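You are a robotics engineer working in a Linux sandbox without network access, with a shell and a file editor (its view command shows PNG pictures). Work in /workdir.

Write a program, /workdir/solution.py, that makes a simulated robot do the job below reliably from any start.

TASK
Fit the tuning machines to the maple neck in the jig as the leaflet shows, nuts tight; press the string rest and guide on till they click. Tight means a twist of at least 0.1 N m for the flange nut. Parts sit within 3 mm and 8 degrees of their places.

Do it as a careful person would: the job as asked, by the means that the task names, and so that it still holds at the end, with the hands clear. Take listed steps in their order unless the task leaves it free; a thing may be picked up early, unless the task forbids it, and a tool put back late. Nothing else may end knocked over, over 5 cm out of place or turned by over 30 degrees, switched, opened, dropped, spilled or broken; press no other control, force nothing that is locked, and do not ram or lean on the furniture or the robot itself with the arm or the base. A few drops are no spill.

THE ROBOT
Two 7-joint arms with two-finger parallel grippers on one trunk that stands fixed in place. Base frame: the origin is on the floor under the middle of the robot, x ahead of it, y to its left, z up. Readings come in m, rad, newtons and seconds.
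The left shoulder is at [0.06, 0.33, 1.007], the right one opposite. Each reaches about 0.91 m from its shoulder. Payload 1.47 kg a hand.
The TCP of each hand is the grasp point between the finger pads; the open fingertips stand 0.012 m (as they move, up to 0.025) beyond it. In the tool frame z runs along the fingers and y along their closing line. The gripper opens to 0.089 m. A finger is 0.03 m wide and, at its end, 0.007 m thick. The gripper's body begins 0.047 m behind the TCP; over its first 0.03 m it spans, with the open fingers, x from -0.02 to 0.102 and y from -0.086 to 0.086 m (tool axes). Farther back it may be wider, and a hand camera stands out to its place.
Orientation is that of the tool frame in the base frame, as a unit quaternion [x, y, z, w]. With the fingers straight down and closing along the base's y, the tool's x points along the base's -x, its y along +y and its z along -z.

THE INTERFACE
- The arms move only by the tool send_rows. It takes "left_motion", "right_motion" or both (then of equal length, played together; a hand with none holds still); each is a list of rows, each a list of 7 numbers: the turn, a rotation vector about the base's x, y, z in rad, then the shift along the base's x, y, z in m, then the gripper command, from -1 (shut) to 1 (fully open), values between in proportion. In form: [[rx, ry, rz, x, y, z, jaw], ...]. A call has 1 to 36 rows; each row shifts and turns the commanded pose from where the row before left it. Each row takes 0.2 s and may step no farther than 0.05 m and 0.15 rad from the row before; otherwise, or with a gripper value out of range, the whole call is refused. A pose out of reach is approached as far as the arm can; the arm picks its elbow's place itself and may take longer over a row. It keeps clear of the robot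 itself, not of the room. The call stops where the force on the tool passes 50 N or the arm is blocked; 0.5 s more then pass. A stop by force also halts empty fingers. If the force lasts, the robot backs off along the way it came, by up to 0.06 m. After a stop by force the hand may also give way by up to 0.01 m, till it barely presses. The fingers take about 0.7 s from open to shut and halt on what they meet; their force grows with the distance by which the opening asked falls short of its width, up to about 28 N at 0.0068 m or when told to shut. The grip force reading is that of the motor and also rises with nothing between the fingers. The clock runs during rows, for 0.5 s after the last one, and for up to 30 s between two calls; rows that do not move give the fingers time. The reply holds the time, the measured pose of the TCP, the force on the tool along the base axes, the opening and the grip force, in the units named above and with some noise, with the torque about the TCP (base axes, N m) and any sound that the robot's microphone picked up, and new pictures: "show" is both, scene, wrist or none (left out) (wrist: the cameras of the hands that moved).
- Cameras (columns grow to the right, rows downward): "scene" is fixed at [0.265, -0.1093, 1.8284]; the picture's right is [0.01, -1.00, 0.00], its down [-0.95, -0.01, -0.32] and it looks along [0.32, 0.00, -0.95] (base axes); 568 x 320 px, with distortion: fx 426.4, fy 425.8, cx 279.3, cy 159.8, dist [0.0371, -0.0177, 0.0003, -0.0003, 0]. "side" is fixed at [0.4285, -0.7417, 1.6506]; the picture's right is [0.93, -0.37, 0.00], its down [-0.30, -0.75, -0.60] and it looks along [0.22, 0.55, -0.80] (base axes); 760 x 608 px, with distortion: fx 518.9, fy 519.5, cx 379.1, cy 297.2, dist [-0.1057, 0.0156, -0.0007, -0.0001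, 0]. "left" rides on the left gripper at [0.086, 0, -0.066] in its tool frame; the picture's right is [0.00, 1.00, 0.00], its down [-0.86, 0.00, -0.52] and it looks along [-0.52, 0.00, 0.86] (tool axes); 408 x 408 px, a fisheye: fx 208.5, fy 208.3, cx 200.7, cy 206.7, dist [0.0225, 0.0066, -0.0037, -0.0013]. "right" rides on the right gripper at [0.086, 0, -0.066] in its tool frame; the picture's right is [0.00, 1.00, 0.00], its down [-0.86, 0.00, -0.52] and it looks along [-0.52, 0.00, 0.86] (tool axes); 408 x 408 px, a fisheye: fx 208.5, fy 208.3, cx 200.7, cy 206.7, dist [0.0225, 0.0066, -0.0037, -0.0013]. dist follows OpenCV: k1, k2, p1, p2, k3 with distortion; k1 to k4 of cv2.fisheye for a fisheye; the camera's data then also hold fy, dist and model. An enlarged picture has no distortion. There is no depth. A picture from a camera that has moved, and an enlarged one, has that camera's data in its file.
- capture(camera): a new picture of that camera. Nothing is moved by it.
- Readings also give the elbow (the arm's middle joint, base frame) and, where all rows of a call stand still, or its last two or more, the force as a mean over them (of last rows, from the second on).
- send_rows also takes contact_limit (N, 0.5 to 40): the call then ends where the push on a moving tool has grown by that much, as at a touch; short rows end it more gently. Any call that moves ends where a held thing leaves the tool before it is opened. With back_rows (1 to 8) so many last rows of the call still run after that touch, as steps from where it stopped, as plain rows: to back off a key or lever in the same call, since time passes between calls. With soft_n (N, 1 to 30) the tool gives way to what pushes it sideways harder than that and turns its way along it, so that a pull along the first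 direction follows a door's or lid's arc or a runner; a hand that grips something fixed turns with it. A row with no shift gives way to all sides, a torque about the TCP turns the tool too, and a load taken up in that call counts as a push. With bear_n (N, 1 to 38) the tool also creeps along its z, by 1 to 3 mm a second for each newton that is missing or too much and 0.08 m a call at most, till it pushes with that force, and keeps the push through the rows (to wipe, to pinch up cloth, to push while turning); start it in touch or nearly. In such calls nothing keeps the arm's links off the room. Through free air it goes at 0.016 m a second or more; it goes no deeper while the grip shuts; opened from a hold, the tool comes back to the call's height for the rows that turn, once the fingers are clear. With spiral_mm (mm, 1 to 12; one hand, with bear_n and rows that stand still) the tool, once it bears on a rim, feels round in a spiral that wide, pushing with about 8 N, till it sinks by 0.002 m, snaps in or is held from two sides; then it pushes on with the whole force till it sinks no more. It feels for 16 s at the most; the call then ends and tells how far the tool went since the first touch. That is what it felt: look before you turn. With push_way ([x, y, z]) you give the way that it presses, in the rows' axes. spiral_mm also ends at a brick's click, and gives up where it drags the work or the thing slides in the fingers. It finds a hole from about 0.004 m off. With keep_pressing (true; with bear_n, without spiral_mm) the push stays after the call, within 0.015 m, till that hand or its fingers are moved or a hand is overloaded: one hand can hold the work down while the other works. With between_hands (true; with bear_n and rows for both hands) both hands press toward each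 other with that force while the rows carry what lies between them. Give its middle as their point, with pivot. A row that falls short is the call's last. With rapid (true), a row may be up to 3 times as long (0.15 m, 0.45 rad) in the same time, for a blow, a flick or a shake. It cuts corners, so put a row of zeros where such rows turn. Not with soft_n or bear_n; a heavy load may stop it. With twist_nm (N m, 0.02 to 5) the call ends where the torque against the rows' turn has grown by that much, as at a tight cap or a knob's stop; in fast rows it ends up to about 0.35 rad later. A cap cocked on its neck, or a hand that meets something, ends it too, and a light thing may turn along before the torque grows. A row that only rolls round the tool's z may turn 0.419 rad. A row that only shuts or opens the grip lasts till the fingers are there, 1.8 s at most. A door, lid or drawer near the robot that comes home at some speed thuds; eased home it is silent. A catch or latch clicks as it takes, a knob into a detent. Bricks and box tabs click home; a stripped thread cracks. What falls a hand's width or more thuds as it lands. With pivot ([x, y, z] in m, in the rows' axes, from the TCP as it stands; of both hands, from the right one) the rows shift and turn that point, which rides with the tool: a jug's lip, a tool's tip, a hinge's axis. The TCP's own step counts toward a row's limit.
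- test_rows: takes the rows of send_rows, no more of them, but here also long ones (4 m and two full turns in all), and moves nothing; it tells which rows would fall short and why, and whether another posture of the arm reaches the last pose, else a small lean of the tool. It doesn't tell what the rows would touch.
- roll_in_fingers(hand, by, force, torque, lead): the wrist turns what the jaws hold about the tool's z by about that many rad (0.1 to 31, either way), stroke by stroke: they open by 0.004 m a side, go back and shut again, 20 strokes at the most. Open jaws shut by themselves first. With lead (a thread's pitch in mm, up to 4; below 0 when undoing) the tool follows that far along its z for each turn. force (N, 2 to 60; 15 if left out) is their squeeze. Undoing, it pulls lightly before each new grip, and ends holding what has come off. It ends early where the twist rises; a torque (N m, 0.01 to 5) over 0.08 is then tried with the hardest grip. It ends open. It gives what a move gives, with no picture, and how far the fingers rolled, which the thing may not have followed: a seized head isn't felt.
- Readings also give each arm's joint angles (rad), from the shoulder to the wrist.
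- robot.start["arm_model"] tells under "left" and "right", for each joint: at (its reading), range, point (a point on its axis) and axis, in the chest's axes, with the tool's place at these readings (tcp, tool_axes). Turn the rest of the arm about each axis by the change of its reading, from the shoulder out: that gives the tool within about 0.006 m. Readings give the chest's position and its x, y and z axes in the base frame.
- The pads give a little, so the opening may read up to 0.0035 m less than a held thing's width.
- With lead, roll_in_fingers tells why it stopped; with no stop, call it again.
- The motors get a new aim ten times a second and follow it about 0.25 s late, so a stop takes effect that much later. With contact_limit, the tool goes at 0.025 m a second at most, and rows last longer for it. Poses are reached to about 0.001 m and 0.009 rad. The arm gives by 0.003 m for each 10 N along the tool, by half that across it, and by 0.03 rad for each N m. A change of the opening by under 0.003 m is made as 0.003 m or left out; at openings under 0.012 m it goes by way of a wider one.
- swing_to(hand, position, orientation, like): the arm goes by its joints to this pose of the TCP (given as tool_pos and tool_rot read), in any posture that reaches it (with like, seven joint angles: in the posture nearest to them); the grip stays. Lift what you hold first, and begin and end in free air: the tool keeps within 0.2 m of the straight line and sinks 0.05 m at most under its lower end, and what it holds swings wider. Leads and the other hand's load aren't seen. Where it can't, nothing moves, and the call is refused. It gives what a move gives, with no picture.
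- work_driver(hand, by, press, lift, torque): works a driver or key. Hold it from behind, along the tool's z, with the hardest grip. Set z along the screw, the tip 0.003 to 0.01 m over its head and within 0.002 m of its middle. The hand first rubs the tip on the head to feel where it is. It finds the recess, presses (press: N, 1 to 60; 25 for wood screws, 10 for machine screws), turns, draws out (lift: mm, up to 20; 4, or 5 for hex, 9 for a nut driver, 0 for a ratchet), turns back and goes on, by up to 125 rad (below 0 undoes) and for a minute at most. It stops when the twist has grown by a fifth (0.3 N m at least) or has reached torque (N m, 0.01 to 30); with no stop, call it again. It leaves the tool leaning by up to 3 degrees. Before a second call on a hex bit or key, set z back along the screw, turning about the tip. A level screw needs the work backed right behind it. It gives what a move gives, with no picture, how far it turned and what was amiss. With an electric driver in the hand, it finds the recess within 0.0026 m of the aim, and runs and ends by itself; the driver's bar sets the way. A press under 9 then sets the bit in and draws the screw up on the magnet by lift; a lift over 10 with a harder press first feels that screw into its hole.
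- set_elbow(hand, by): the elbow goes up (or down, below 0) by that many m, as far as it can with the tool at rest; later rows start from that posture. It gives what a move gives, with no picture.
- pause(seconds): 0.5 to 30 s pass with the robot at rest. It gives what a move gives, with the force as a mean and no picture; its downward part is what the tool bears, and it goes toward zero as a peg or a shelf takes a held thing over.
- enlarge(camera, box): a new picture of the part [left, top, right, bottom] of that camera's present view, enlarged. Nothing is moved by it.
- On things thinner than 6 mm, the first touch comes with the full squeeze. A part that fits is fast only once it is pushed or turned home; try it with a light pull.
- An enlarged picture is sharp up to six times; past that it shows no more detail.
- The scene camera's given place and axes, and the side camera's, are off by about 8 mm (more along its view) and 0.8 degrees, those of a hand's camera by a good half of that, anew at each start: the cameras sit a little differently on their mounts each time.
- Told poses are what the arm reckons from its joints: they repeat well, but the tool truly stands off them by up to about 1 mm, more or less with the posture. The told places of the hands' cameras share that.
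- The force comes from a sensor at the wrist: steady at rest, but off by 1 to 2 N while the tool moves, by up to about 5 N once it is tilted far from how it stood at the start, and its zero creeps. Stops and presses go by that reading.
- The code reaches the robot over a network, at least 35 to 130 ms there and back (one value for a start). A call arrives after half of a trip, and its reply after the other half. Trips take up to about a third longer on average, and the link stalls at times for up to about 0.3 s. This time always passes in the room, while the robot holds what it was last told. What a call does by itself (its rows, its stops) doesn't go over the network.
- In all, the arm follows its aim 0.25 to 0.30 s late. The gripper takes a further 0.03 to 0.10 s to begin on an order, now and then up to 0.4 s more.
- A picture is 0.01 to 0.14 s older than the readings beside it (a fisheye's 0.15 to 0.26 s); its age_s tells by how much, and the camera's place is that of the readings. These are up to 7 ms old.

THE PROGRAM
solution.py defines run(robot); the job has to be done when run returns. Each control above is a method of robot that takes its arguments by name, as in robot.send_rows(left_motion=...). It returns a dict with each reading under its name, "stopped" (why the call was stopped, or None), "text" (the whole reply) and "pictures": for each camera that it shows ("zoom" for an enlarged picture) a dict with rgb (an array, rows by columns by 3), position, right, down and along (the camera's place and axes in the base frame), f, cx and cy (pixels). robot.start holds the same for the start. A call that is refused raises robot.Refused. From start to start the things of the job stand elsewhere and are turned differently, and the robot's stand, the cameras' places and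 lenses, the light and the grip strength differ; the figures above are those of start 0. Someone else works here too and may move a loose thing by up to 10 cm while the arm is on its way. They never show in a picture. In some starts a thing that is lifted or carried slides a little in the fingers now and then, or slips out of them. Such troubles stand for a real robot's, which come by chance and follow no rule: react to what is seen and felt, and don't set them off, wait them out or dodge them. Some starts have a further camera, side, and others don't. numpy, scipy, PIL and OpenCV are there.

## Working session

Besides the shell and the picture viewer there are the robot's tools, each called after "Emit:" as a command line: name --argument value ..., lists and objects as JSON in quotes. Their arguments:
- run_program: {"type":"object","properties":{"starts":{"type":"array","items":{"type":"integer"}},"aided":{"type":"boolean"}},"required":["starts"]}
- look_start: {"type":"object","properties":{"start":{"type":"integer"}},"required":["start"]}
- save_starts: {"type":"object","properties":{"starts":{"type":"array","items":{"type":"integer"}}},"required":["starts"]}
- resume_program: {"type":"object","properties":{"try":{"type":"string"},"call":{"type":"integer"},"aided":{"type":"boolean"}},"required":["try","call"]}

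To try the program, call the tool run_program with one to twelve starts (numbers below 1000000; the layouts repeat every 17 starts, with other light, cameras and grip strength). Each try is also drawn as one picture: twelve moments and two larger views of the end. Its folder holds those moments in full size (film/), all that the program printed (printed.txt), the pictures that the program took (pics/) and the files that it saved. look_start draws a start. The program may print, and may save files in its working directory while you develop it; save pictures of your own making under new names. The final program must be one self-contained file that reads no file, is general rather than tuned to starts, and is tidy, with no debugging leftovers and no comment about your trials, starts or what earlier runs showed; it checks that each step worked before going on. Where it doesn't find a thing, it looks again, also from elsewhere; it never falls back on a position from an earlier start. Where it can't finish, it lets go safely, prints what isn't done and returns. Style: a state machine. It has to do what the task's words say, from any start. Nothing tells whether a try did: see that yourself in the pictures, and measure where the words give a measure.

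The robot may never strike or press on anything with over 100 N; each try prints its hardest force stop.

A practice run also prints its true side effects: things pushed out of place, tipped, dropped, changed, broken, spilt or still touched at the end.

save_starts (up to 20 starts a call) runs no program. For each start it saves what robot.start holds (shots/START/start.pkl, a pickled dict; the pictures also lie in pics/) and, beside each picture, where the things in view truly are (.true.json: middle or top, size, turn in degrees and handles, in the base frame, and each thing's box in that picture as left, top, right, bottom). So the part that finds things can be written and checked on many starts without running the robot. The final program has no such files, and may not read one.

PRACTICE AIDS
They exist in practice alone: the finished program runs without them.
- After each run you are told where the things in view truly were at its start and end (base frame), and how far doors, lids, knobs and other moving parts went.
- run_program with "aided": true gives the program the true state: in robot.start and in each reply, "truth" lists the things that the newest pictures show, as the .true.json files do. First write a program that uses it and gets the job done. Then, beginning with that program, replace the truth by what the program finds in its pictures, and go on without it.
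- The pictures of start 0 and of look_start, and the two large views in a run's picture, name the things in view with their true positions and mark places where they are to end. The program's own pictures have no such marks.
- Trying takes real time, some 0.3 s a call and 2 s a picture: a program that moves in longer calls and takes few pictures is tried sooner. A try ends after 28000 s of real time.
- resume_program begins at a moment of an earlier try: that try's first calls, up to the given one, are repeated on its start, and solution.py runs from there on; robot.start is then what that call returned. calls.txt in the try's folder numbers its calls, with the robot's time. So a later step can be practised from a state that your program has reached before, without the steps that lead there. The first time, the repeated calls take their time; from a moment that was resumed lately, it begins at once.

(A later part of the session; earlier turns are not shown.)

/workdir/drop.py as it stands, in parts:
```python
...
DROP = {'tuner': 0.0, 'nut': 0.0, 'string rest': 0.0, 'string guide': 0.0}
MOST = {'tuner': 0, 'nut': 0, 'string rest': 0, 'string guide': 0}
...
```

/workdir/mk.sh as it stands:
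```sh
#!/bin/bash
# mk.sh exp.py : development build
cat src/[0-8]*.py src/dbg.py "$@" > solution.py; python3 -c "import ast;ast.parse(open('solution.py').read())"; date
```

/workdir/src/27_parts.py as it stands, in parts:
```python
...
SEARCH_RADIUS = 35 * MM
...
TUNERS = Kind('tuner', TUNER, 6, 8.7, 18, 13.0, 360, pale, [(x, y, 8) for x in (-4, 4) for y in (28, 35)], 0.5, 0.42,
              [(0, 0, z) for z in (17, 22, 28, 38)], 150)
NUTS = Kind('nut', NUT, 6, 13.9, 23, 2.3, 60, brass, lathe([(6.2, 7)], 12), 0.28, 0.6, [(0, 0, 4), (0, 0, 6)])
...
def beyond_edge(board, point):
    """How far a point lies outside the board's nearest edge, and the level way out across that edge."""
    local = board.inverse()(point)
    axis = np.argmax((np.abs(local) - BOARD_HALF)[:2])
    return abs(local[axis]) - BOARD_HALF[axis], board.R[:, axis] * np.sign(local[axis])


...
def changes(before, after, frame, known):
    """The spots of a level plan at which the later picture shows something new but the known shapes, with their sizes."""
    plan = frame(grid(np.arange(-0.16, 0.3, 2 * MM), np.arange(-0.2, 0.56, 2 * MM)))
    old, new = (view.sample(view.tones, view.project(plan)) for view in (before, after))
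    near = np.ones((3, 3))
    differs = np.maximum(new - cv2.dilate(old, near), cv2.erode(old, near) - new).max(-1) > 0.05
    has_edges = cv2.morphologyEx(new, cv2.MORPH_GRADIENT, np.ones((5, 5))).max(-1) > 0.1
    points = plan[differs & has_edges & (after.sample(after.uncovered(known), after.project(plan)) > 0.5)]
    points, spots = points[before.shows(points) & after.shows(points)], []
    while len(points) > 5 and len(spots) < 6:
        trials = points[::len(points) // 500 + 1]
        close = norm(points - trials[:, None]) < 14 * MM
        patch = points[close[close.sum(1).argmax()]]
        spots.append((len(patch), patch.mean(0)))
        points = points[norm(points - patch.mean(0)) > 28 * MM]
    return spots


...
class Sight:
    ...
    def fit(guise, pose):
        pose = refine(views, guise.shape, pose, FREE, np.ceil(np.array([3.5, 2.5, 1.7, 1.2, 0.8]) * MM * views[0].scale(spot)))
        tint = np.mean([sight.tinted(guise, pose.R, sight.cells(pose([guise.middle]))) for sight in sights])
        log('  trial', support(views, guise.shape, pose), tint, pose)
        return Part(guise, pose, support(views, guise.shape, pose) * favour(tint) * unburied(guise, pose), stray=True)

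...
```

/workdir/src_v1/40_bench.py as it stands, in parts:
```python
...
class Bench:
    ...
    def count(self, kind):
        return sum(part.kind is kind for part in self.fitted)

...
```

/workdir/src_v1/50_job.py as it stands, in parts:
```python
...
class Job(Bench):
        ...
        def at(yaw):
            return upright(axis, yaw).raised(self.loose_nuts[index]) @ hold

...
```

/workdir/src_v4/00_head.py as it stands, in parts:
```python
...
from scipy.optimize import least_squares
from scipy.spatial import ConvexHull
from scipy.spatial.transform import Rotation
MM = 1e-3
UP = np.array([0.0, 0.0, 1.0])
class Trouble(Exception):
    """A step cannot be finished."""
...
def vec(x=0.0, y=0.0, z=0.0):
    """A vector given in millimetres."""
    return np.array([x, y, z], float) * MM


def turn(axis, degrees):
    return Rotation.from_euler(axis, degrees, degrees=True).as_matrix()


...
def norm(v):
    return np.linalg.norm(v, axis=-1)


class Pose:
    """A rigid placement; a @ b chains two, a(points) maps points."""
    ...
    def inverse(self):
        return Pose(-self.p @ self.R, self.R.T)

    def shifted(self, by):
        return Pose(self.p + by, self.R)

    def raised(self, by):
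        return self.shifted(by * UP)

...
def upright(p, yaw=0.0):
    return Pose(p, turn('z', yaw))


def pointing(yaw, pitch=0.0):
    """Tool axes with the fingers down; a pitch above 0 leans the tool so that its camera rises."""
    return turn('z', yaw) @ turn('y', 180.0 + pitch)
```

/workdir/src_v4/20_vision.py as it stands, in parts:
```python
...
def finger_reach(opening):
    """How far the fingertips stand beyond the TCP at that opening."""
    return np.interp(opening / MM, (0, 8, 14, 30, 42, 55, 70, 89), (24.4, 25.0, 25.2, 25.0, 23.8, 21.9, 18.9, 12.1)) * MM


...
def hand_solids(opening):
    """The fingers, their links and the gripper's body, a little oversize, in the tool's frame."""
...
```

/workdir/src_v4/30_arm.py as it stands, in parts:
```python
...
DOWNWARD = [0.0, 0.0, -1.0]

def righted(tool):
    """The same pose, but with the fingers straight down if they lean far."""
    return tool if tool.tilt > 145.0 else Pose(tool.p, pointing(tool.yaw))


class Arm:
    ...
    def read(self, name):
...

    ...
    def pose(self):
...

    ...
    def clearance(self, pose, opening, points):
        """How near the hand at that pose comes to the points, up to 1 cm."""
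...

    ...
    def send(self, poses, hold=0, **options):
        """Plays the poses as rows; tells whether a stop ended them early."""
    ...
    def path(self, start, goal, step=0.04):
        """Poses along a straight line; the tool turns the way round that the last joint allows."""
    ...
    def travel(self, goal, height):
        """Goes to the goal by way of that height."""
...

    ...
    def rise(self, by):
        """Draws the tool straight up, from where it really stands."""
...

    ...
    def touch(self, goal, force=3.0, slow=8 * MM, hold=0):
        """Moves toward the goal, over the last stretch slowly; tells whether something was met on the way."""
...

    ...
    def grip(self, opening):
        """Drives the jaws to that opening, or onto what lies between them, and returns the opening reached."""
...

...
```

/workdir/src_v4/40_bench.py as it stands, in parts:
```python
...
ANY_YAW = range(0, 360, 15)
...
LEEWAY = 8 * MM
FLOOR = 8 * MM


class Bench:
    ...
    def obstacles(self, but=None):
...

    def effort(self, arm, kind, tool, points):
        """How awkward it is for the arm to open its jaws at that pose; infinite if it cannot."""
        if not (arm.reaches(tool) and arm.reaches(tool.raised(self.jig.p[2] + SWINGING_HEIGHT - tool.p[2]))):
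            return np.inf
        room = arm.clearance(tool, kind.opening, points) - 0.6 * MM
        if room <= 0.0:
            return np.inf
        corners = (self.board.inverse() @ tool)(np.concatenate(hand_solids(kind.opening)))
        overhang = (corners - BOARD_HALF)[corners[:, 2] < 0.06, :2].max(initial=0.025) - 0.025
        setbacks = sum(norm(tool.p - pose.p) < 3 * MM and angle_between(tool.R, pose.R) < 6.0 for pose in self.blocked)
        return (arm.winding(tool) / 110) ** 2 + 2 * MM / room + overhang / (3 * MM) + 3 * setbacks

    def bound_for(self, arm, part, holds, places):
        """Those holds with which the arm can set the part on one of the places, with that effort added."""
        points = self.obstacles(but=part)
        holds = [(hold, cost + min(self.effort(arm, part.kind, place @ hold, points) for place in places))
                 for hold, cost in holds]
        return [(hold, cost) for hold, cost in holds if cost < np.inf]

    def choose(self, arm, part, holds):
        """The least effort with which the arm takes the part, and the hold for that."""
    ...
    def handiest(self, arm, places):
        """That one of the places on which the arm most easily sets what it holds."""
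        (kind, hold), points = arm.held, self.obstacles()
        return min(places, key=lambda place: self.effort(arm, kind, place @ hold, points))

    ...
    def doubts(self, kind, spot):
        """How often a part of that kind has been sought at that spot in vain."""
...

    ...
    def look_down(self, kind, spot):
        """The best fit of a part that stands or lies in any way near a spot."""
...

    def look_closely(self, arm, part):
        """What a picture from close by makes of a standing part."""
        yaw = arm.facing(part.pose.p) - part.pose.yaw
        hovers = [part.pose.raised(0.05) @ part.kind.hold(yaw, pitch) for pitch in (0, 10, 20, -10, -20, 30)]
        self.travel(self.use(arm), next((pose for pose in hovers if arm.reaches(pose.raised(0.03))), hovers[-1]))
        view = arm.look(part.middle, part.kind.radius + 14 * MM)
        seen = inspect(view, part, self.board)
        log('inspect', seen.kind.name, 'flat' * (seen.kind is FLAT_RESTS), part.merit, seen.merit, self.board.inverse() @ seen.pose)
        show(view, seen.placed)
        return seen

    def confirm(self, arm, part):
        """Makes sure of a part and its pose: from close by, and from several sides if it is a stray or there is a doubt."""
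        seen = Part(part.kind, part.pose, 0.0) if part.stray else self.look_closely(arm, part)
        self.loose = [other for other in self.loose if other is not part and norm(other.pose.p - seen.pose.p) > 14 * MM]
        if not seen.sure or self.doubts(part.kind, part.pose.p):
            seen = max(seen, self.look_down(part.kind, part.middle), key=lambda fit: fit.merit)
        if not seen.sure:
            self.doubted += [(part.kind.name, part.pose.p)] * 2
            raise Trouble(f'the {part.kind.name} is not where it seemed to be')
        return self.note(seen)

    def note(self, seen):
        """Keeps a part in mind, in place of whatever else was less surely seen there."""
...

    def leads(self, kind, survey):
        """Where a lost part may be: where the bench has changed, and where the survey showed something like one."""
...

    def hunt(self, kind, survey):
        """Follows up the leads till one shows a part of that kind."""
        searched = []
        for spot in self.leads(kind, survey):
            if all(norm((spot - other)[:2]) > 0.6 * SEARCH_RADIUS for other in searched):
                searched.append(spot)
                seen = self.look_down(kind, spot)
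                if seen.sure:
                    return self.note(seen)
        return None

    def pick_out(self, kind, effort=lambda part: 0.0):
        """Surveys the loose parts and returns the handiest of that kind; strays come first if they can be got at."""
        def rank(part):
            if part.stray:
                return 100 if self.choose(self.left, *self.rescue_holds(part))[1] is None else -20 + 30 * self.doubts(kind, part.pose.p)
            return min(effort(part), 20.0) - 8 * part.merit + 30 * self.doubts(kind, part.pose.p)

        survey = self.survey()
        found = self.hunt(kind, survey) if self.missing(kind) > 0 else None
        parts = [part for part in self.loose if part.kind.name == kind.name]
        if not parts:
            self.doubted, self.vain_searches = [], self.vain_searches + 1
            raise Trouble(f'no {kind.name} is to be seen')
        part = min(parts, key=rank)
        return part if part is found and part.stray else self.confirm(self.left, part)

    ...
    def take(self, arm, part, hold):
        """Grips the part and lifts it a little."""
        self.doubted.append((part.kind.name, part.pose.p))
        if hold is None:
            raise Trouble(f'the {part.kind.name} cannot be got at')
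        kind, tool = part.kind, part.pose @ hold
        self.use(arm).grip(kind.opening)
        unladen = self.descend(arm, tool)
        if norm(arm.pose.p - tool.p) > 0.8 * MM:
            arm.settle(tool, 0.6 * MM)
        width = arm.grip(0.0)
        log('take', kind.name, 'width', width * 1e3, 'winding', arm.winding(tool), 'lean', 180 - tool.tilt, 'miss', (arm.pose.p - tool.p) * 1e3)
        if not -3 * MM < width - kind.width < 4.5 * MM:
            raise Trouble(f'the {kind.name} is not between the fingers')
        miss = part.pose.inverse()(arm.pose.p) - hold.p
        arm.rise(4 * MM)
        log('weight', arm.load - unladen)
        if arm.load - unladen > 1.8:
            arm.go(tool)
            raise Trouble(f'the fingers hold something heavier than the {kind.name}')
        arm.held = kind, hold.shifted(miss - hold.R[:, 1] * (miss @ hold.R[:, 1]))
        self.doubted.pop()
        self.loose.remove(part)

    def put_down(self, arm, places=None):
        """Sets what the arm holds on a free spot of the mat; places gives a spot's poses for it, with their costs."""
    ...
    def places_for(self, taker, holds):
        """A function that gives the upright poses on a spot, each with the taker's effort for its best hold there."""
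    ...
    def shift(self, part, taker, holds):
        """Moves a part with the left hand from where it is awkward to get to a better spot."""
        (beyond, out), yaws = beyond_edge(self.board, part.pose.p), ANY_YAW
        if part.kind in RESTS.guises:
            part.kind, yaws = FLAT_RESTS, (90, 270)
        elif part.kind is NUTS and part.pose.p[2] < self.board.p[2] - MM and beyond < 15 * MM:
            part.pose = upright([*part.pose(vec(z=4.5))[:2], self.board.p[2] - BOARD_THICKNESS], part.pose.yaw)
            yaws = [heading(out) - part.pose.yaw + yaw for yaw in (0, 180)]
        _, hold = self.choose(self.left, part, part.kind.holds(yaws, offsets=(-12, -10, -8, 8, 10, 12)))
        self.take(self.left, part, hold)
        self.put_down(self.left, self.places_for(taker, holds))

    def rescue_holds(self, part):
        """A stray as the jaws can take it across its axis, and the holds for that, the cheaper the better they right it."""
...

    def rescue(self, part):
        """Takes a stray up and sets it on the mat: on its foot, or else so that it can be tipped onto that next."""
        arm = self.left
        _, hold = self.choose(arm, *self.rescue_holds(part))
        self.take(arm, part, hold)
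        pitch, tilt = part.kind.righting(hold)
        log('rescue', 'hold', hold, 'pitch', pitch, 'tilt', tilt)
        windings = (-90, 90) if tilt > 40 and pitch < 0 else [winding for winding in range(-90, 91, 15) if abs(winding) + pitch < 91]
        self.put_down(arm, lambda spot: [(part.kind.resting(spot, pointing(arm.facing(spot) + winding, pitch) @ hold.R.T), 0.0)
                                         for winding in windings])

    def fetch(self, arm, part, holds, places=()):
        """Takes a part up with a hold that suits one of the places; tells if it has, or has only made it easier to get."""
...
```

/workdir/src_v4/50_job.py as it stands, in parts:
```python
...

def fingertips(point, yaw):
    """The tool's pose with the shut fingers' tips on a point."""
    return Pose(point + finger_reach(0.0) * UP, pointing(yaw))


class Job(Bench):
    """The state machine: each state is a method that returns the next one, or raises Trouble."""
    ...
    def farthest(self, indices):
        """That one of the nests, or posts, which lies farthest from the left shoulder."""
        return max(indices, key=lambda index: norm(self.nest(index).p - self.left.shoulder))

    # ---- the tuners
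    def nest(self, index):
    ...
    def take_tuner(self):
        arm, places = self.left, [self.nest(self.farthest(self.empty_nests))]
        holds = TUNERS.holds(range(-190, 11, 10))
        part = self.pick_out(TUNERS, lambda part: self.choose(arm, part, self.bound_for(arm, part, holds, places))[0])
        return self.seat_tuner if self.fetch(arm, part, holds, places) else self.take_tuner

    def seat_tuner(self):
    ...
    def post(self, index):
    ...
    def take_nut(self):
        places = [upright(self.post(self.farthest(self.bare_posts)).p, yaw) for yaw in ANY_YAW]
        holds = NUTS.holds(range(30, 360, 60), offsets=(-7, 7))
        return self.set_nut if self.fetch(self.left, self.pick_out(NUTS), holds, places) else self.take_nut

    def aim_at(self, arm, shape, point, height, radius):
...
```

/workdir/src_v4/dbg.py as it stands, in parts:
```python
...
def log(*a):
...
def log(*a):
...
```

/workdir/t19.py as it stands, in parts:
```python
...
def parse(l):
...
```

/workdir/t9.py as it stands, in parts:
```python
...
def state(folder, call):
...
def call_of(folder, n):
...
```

View /tmp/m.jpg

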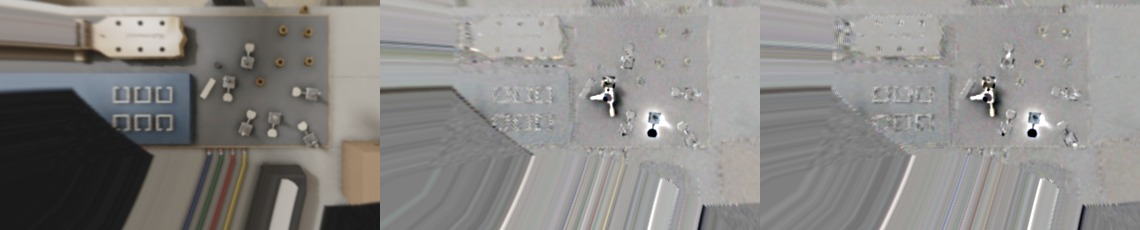

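```bash
cd /workdir; python3 - <<'E'
def sub(f,a,b,n=1):
    s=open(f).read(); assert s.count(a)==n,(f,a,s.count(a)); open(f,'w').write(s.replace(a,b))
P,B,J,A='src/27_parts.py','src/40_bench.py','src/50_job.py','src/30_arm.py'
sub(P,"differs = np.maximum(new - cv2.dilate(old, near), cv2.erode(old, near) - new).max(-1) > 0.05",
      "differs = (np.maximum(new - cv2.dilate(old, near), cv2.erode(old, near) - new) > 0.1 * old.clip(0.5)).any(-1)")
sub('src/00_head.py','from scipy.spatial import ConvexHull','from scipy.spatial import ConvexHull, KDTree')
# effort by opening
sub(B,'def effort(self, arm, kind, tool, points):','def effort(self, arm, opening, tool, points):')
sub(B,'"""How awkward it is for the arm to open its jaws at that pose;','"""How awkward it is for the arm to stand at that pose with its jaws so far open;')
sub(B,'room = arm.clearance(tool, kind.opening, points)','room = arm.clearance(tool, opening, points)')
sub(B,'(np.concatenate(hand_solids(kind.opening)))\n        overhang','(np.concatenate(hand_solids(opening)))\n        overhang')
sub(B,'self.effort(arm, part.kind, ','self.effort(arm, part.kind.opening, ',2)
sub(B,'self.effort(arm, kind, ','self.effort(arm, kind.opening, ',2)
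sub(B,'''    def look_closely(self, arm, part):''','''    def make_out(self, kind, spot):
        """Looks down at a spot, and once more at what it shows if that is neither clearly the part nor clearly not."""
        seen = self.look_down(kind, spot)
        if 0.72 < seen.merit / kind.sure < 1.1:
            return max(seen, self.look_down(kind, seen.middle), key=merit_of)
        return seen

    def look_closely(self, arm, part):''')
sub(B,"seen = max(seen, self.look_down(part.kind, part.middle), key=lambda fit: fit.merit)","seen = max(seen, self.make_out(part.kind, part.middle), key=merit_of)")
sub(B,'''        """Follows up the leads till one shows a part of that kind."""
        searched = []
        for spot in self.leads(kind, survey):
            if all(norm((spot - other)[:2]) > 0.6 * SEARCH_RADIUS for other in searched):
                searched.append(spot)
                seen = self.look_down(kind, spot)
                if seen.sure:
                    return self.note(seen)
        return None
''','''        """Follows up the leads, the fresh ones first, till one shows a part of that kind."""
        searched = []
        for spot in sorted(self.leads(kind, survey), key=lambda spot: self.doubts(kind, spot)):
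            if all(norm((spot - other)[:2]) > 0.6 * SEARCH_RADIUS for other in searched):
                searched.append(spot)
                seen = self.make_out(kind, spot)
                if seen.sure:
                    return self.note(seen)
                self.doubted.append((kind.name, spot))
        return None
''')
sub(B,'''        """Surveys the loose parts and returns the handiest of that kind; strays come first if they can be got at."""
        def rank(part):
            if part.stray:
                return 100 if self.choose(self.left, *self.rescue_holds(part))[1] is None else -20 + 30 * self.doubts(kind, part.pose.p)
            return min(effort(part), 20.0) - 8 * part.merit + 30 * self.doubts(kind, part.pose.p)
''','''        """Surveys the loose parts and returns the handiest of that kind; strays come first."""
        def rank(part):
            return (-12.0 if part.stray else min(effort(part), 20.0) - 8 * part.merit) + 30 * self.doubts(kind, part.pose.p)
''')
sub(B,'''    def rescue(self, part):
        """Takes a stray up and sets it on the mat: on its foot, or else so that it can be tipped onto that next."""
        arm = self.left
        _, hold = self.choose(arm, *self.rescue_holds(part))
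        self.take(arm, part, hold)
''','''    def drag(self, part):
        """Draws a part that the jaws cannot get round toward open ground, with the shut fingers' tips on its top."""
        arm, points, others = self.left, part.points, self.obstacles(but=part)
        top = points[points[:, 2] > points[:, 2].max() - 2 * MM].mean(0)
        hindrances = KDTree(others[others[:, 2] > points[:, 2].min() + 2 * MM])
        tools = [fingertips(top, yaw) @ Pose(vec(offset)) for yaw in ANY_YAW for offset in (0, -11, 11)]
        tools = [tool for tool in tools if self.effort(arm, 0.0, tool, others) < np.inf]

        def cost(shift):
            room = np.mean([min(hindrances.query(points[::9] + share * shift)[0].min(), 12 * MM) for share in (0.2, 0.5, 1.0)])
            return (max(beyond_edge(self.board, top + shift)[0] + 0.02, 0.0) - room) / MM

        self.doubted.append((part.kind.name, part.pose.p))
        shifts = sorted((turn('z', way) @ vec(DRAG) for way in ANY_YAW), key=cost)
        for shift in shifts[2 * self.doubts(part.kind, part.pose.p) - 2:][:12]:
            efforts = [max(self.effort(arm, 0.0, tool.shifted(share * shift), others) for share in (0, 0.5, 1)) for tool in tools]
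            if min(efforts, default=np.inf) < np.inf:
                break
        else:
            raise Trouble(f'the {part.kind.name} cannot be got at')
        tool = tools[np.argmin(efforts)]
        self.use(arm).grip(0.0)
        self.travel(arm, tool.raised(0.014))
        arm.touch(tool.raised(-5 * MM), slow=19 * MM)
        log('drag', self.board.inverse() @ part.pose, shift @ self.board.R * 1e3, 'touch', (arm.pose.p - tool.p) * 1e3)
        arm.send(arm.path(arm.aim, arm.aim.shifted(shift), 3 * MM), bear_n=4, soft_n=6, push_way=DOWNWARD)
        log('dragged', (arm.pose.p - tool.p) @ self.board.R * 1e3, arm.read('force'))
        self.loose.remove(part)
        arm.rise(0.04)

    def rescue(self, part):
        """Takes a stray up and sets it on the mat: on its foot, or else so that it can be tipped onto that next."""
        arm = self.left
        _, hold = self.choose(arm, *self.rescue_holds(part))
        if hold is None or self.doubts(part.kind, part.pose.p) % 3 == 2:
            return self.drag(part)
        self.take(arm, part, hold)
''')
sub(B,'''        self.take(self.left, part, hold)
        self.put_down(self.left, self.places_for(taker, holds))''','''        if hold is None:
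            return self.drag(part)
        self.take(self.left, part, hold)
        self.put_down(self.left, self.places_for(taker, holds))''')
sub(B,'FLOOR = 8 * MM\n','FLOOR = 8 * MM\nDRAG = 30\n')
sub(J,'''def fingertips(point, yaw):
    """The tool's pose with the shut fingers' tips on a point."""
    return Pose(point + finger_reach(0.0) * UP, pointing(yaw))


''','')
sub(A,'''def righted(tool):''','''def fingertips(point, yaw):
    """The tool's pose with the shut fingers' tips on a point."""
    return Pose(point + finger_reach(0.0) * UP, pointing(yaw))


def righted(tool):''')
sub(J,'''        """That one of the nests, or posts, which lies farthest from the left shoulder."""
        return max(indices, key=lambda index: norm(self.nest(index).p - self.left.shoulder))
''','''        """That one of the nests, or posts, which lies farthest from the left shoulder, if no stray is in its way."""
        def rank(index):
            place = self.nest(index).p
            return all(norm((part.points - place)[:, :2]).min() > 0.02 for part in self.loose), norm(place - self.left.shoulder)

        return max(indices, key=rank)
''')
sub(J,'''        arm, places = self.left, [self.nest(self.farthest(self.empty_nests))]
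        holds = TUNERS.holds(range(-190, 11, 10))
        part = self.pick_out(TUNERS, lambda part: self.choose(arm, part, self.bound_for(arm, part, holds, places))[0])
        return self.seat_tuner if self.fetch(arm, part, holds, places) else self.take_tuner
''','''        def places():
            return [self.nest(self.farthest(self.empty_nests))]

        arm, holds = self.left, TUNERS.holds(range(-190, 11, 10))
        part = self.pick_out(TUNERS, lambda part: self.choose(arm, part, self.bound_for(arm, part, holds, places()))[0])
        return self.seat_tuner if self.fetch(arm, part, holds, places()) else self.take_tuner
''')
sub(J,'''        places = [upright(self.post(self.farthest(self.bare_posts)).p, yaw) for yaw in ANY_YAW]
        holds = NUTS.holds(range(30, 360, 60), offsets=(-7, 7))
        return self.set_nut if self.fetch(self.left, self.pick_out(NUTS), holds, places) else self.take_nut
''','''        part, holds = self.pick_out(NUTS), NUTS.holds(range(30, 360, 60), offsets=(-7, 7))
        places = [upright(self.post(self.farthest(self.bare_posts)).p, yaw) for yaw in ANY_YAW]
        return self.set_nut if self.fetch(self.left, part, holds, places) else self.take_nut
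''')
E
cat > t26.py <<'E'
from t9 import *
import lib,time
f='040_start106'; j=state(f,call_of(f,67)); 
print([(p.stray,j.board.inverse()@p.pose) for p in j.loose if p.kind is TUNERS])
part=[p for p in j.loose if p.stray][0]
p,holds=j.rescue_holds(part); print(len(holds), j.choose(j.left,p,holds))
pts=j.obstacles()
print(sorted([round(j.left.clearance(p.pose@h,p.kind.opening,pts)*1e3,1) for h,c in holds])[-10:])
pts=j.obstacles(but=part)
print(sorted([round(j.left.clearance(p.pose@h,p.kind.opening,pts)*1e3,1) for h,c in holds])[-10:])
print(j.board.inverse()(part.pose(TUNERS.waists))*1e3, j.board.R.T@part.pose.R)
class Stop(Exception): pass
def use(a): raise Stop
j.use=use
t=time.time()
import sys
try: j.drag(part)
except Stop:
    l=sys.exc_info()[2].tb_next.tb_frame.f_locals; print(l['shift']*1e3, j.board.inverse()@l['tool'], time.time()-t)
E
export OMP_NUM_THREADS=1; python3 t26.py
```

```text
[(False, <[34.6, 410.7, 0.0] yaw 114.6 tilt 0.0>), (False, <[72.9, 414.7, 0.0] yaw -84.2 tilt 0.0>), (False, <[115.5, 289.2, 0.0] yaw 122.2 tilt 0.0>), (False, <[-8.8, 255.6, 0.0] yaw 31.7 tilt 0.0>), (True, <[59.4, 78.7, 24.2] yaw -8.6 tilt 89.9>), (False, <[60.0, 345.0, 6.5] yaw -173.4 tilt 38.1>)]
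52 (np.float64(12.706629095253817), <[0.3, 23.0, 38.0] yaw 89.3 tilt 90.1>)
[np.float64(1.1), np.float64(1.1), np.float64(1.1), np.float64(1.1), np.float64(1.1), np.float64(1.1), np.float64(1.1), np.float64(1.1), np.float64(1.1), np.float64(1.1)]
[np.float64(1.1), np.float64(1.1), np.float64(1.1), np.float64(1.1), np.float64(1.1), np.float64(1.1), np.float64(1.1), np.float64(1.1), np.float64(1.1), np.float64(1.1)]
[[42.4566 79.5181 24.2694]
 [37.462  79.7497 24.2761]
 [31.4685 80.0276 24.2841]
 [21.4792 80.4908 24.2974]] [[-0.0463  0.0019 -0.9989]
 [-0.9988  0.0127  0.0463]
 [ 0.0128  0.9999  0.0013]]
[30.  0.  0.] <[61.9, 74.1, 87.3] yaw 150.0 tilt 180.0> 0.6820652484893799
```

```bash
cd /workdir; cat > /tmp/x.py <<'E'
END_AT, LIMIT, HIGH, TIGHTEN = None, 1900, 0.3, 1
DROP['nut'], MOST['nut'] = 0.6, 3
DROP['string guide'], MOST['string guide'] = 0.8, 1
DROP['string rest'], MOST['string rest'] = 0.6, 1
E
./mk.sh drop.py /tmp/x.py; python3 - <<'E'
import ast,builtins,sys
src=open('/workdir/solution.py').read(); t=ast.parse(src)
defined=set(dir(builtins))
for n in ast.walk(t):
    if isinstance(n,(ast.FunctionDef,ast.ClassDef)): defined.add(n.name)
    elif isinstance(n,ast.Name) and isinstance(n.ctx,ast.Store): defined.add(n.id)
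    elif isinstance(n,ast.arg): defined.add(n.arg)
    elif isinstance(n,ast.alias): defined.add((n.asname or n.name).split('.')[0])
    elif isinstance(n,ast.ExceptHandler) and n.name: defined.add(n.name)
print({n.id for n in ast.walk(t) if isinstance(n,ast.Name) and n.id not in defined})
E
```

```text
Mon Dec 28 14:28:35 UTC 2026
set()
```

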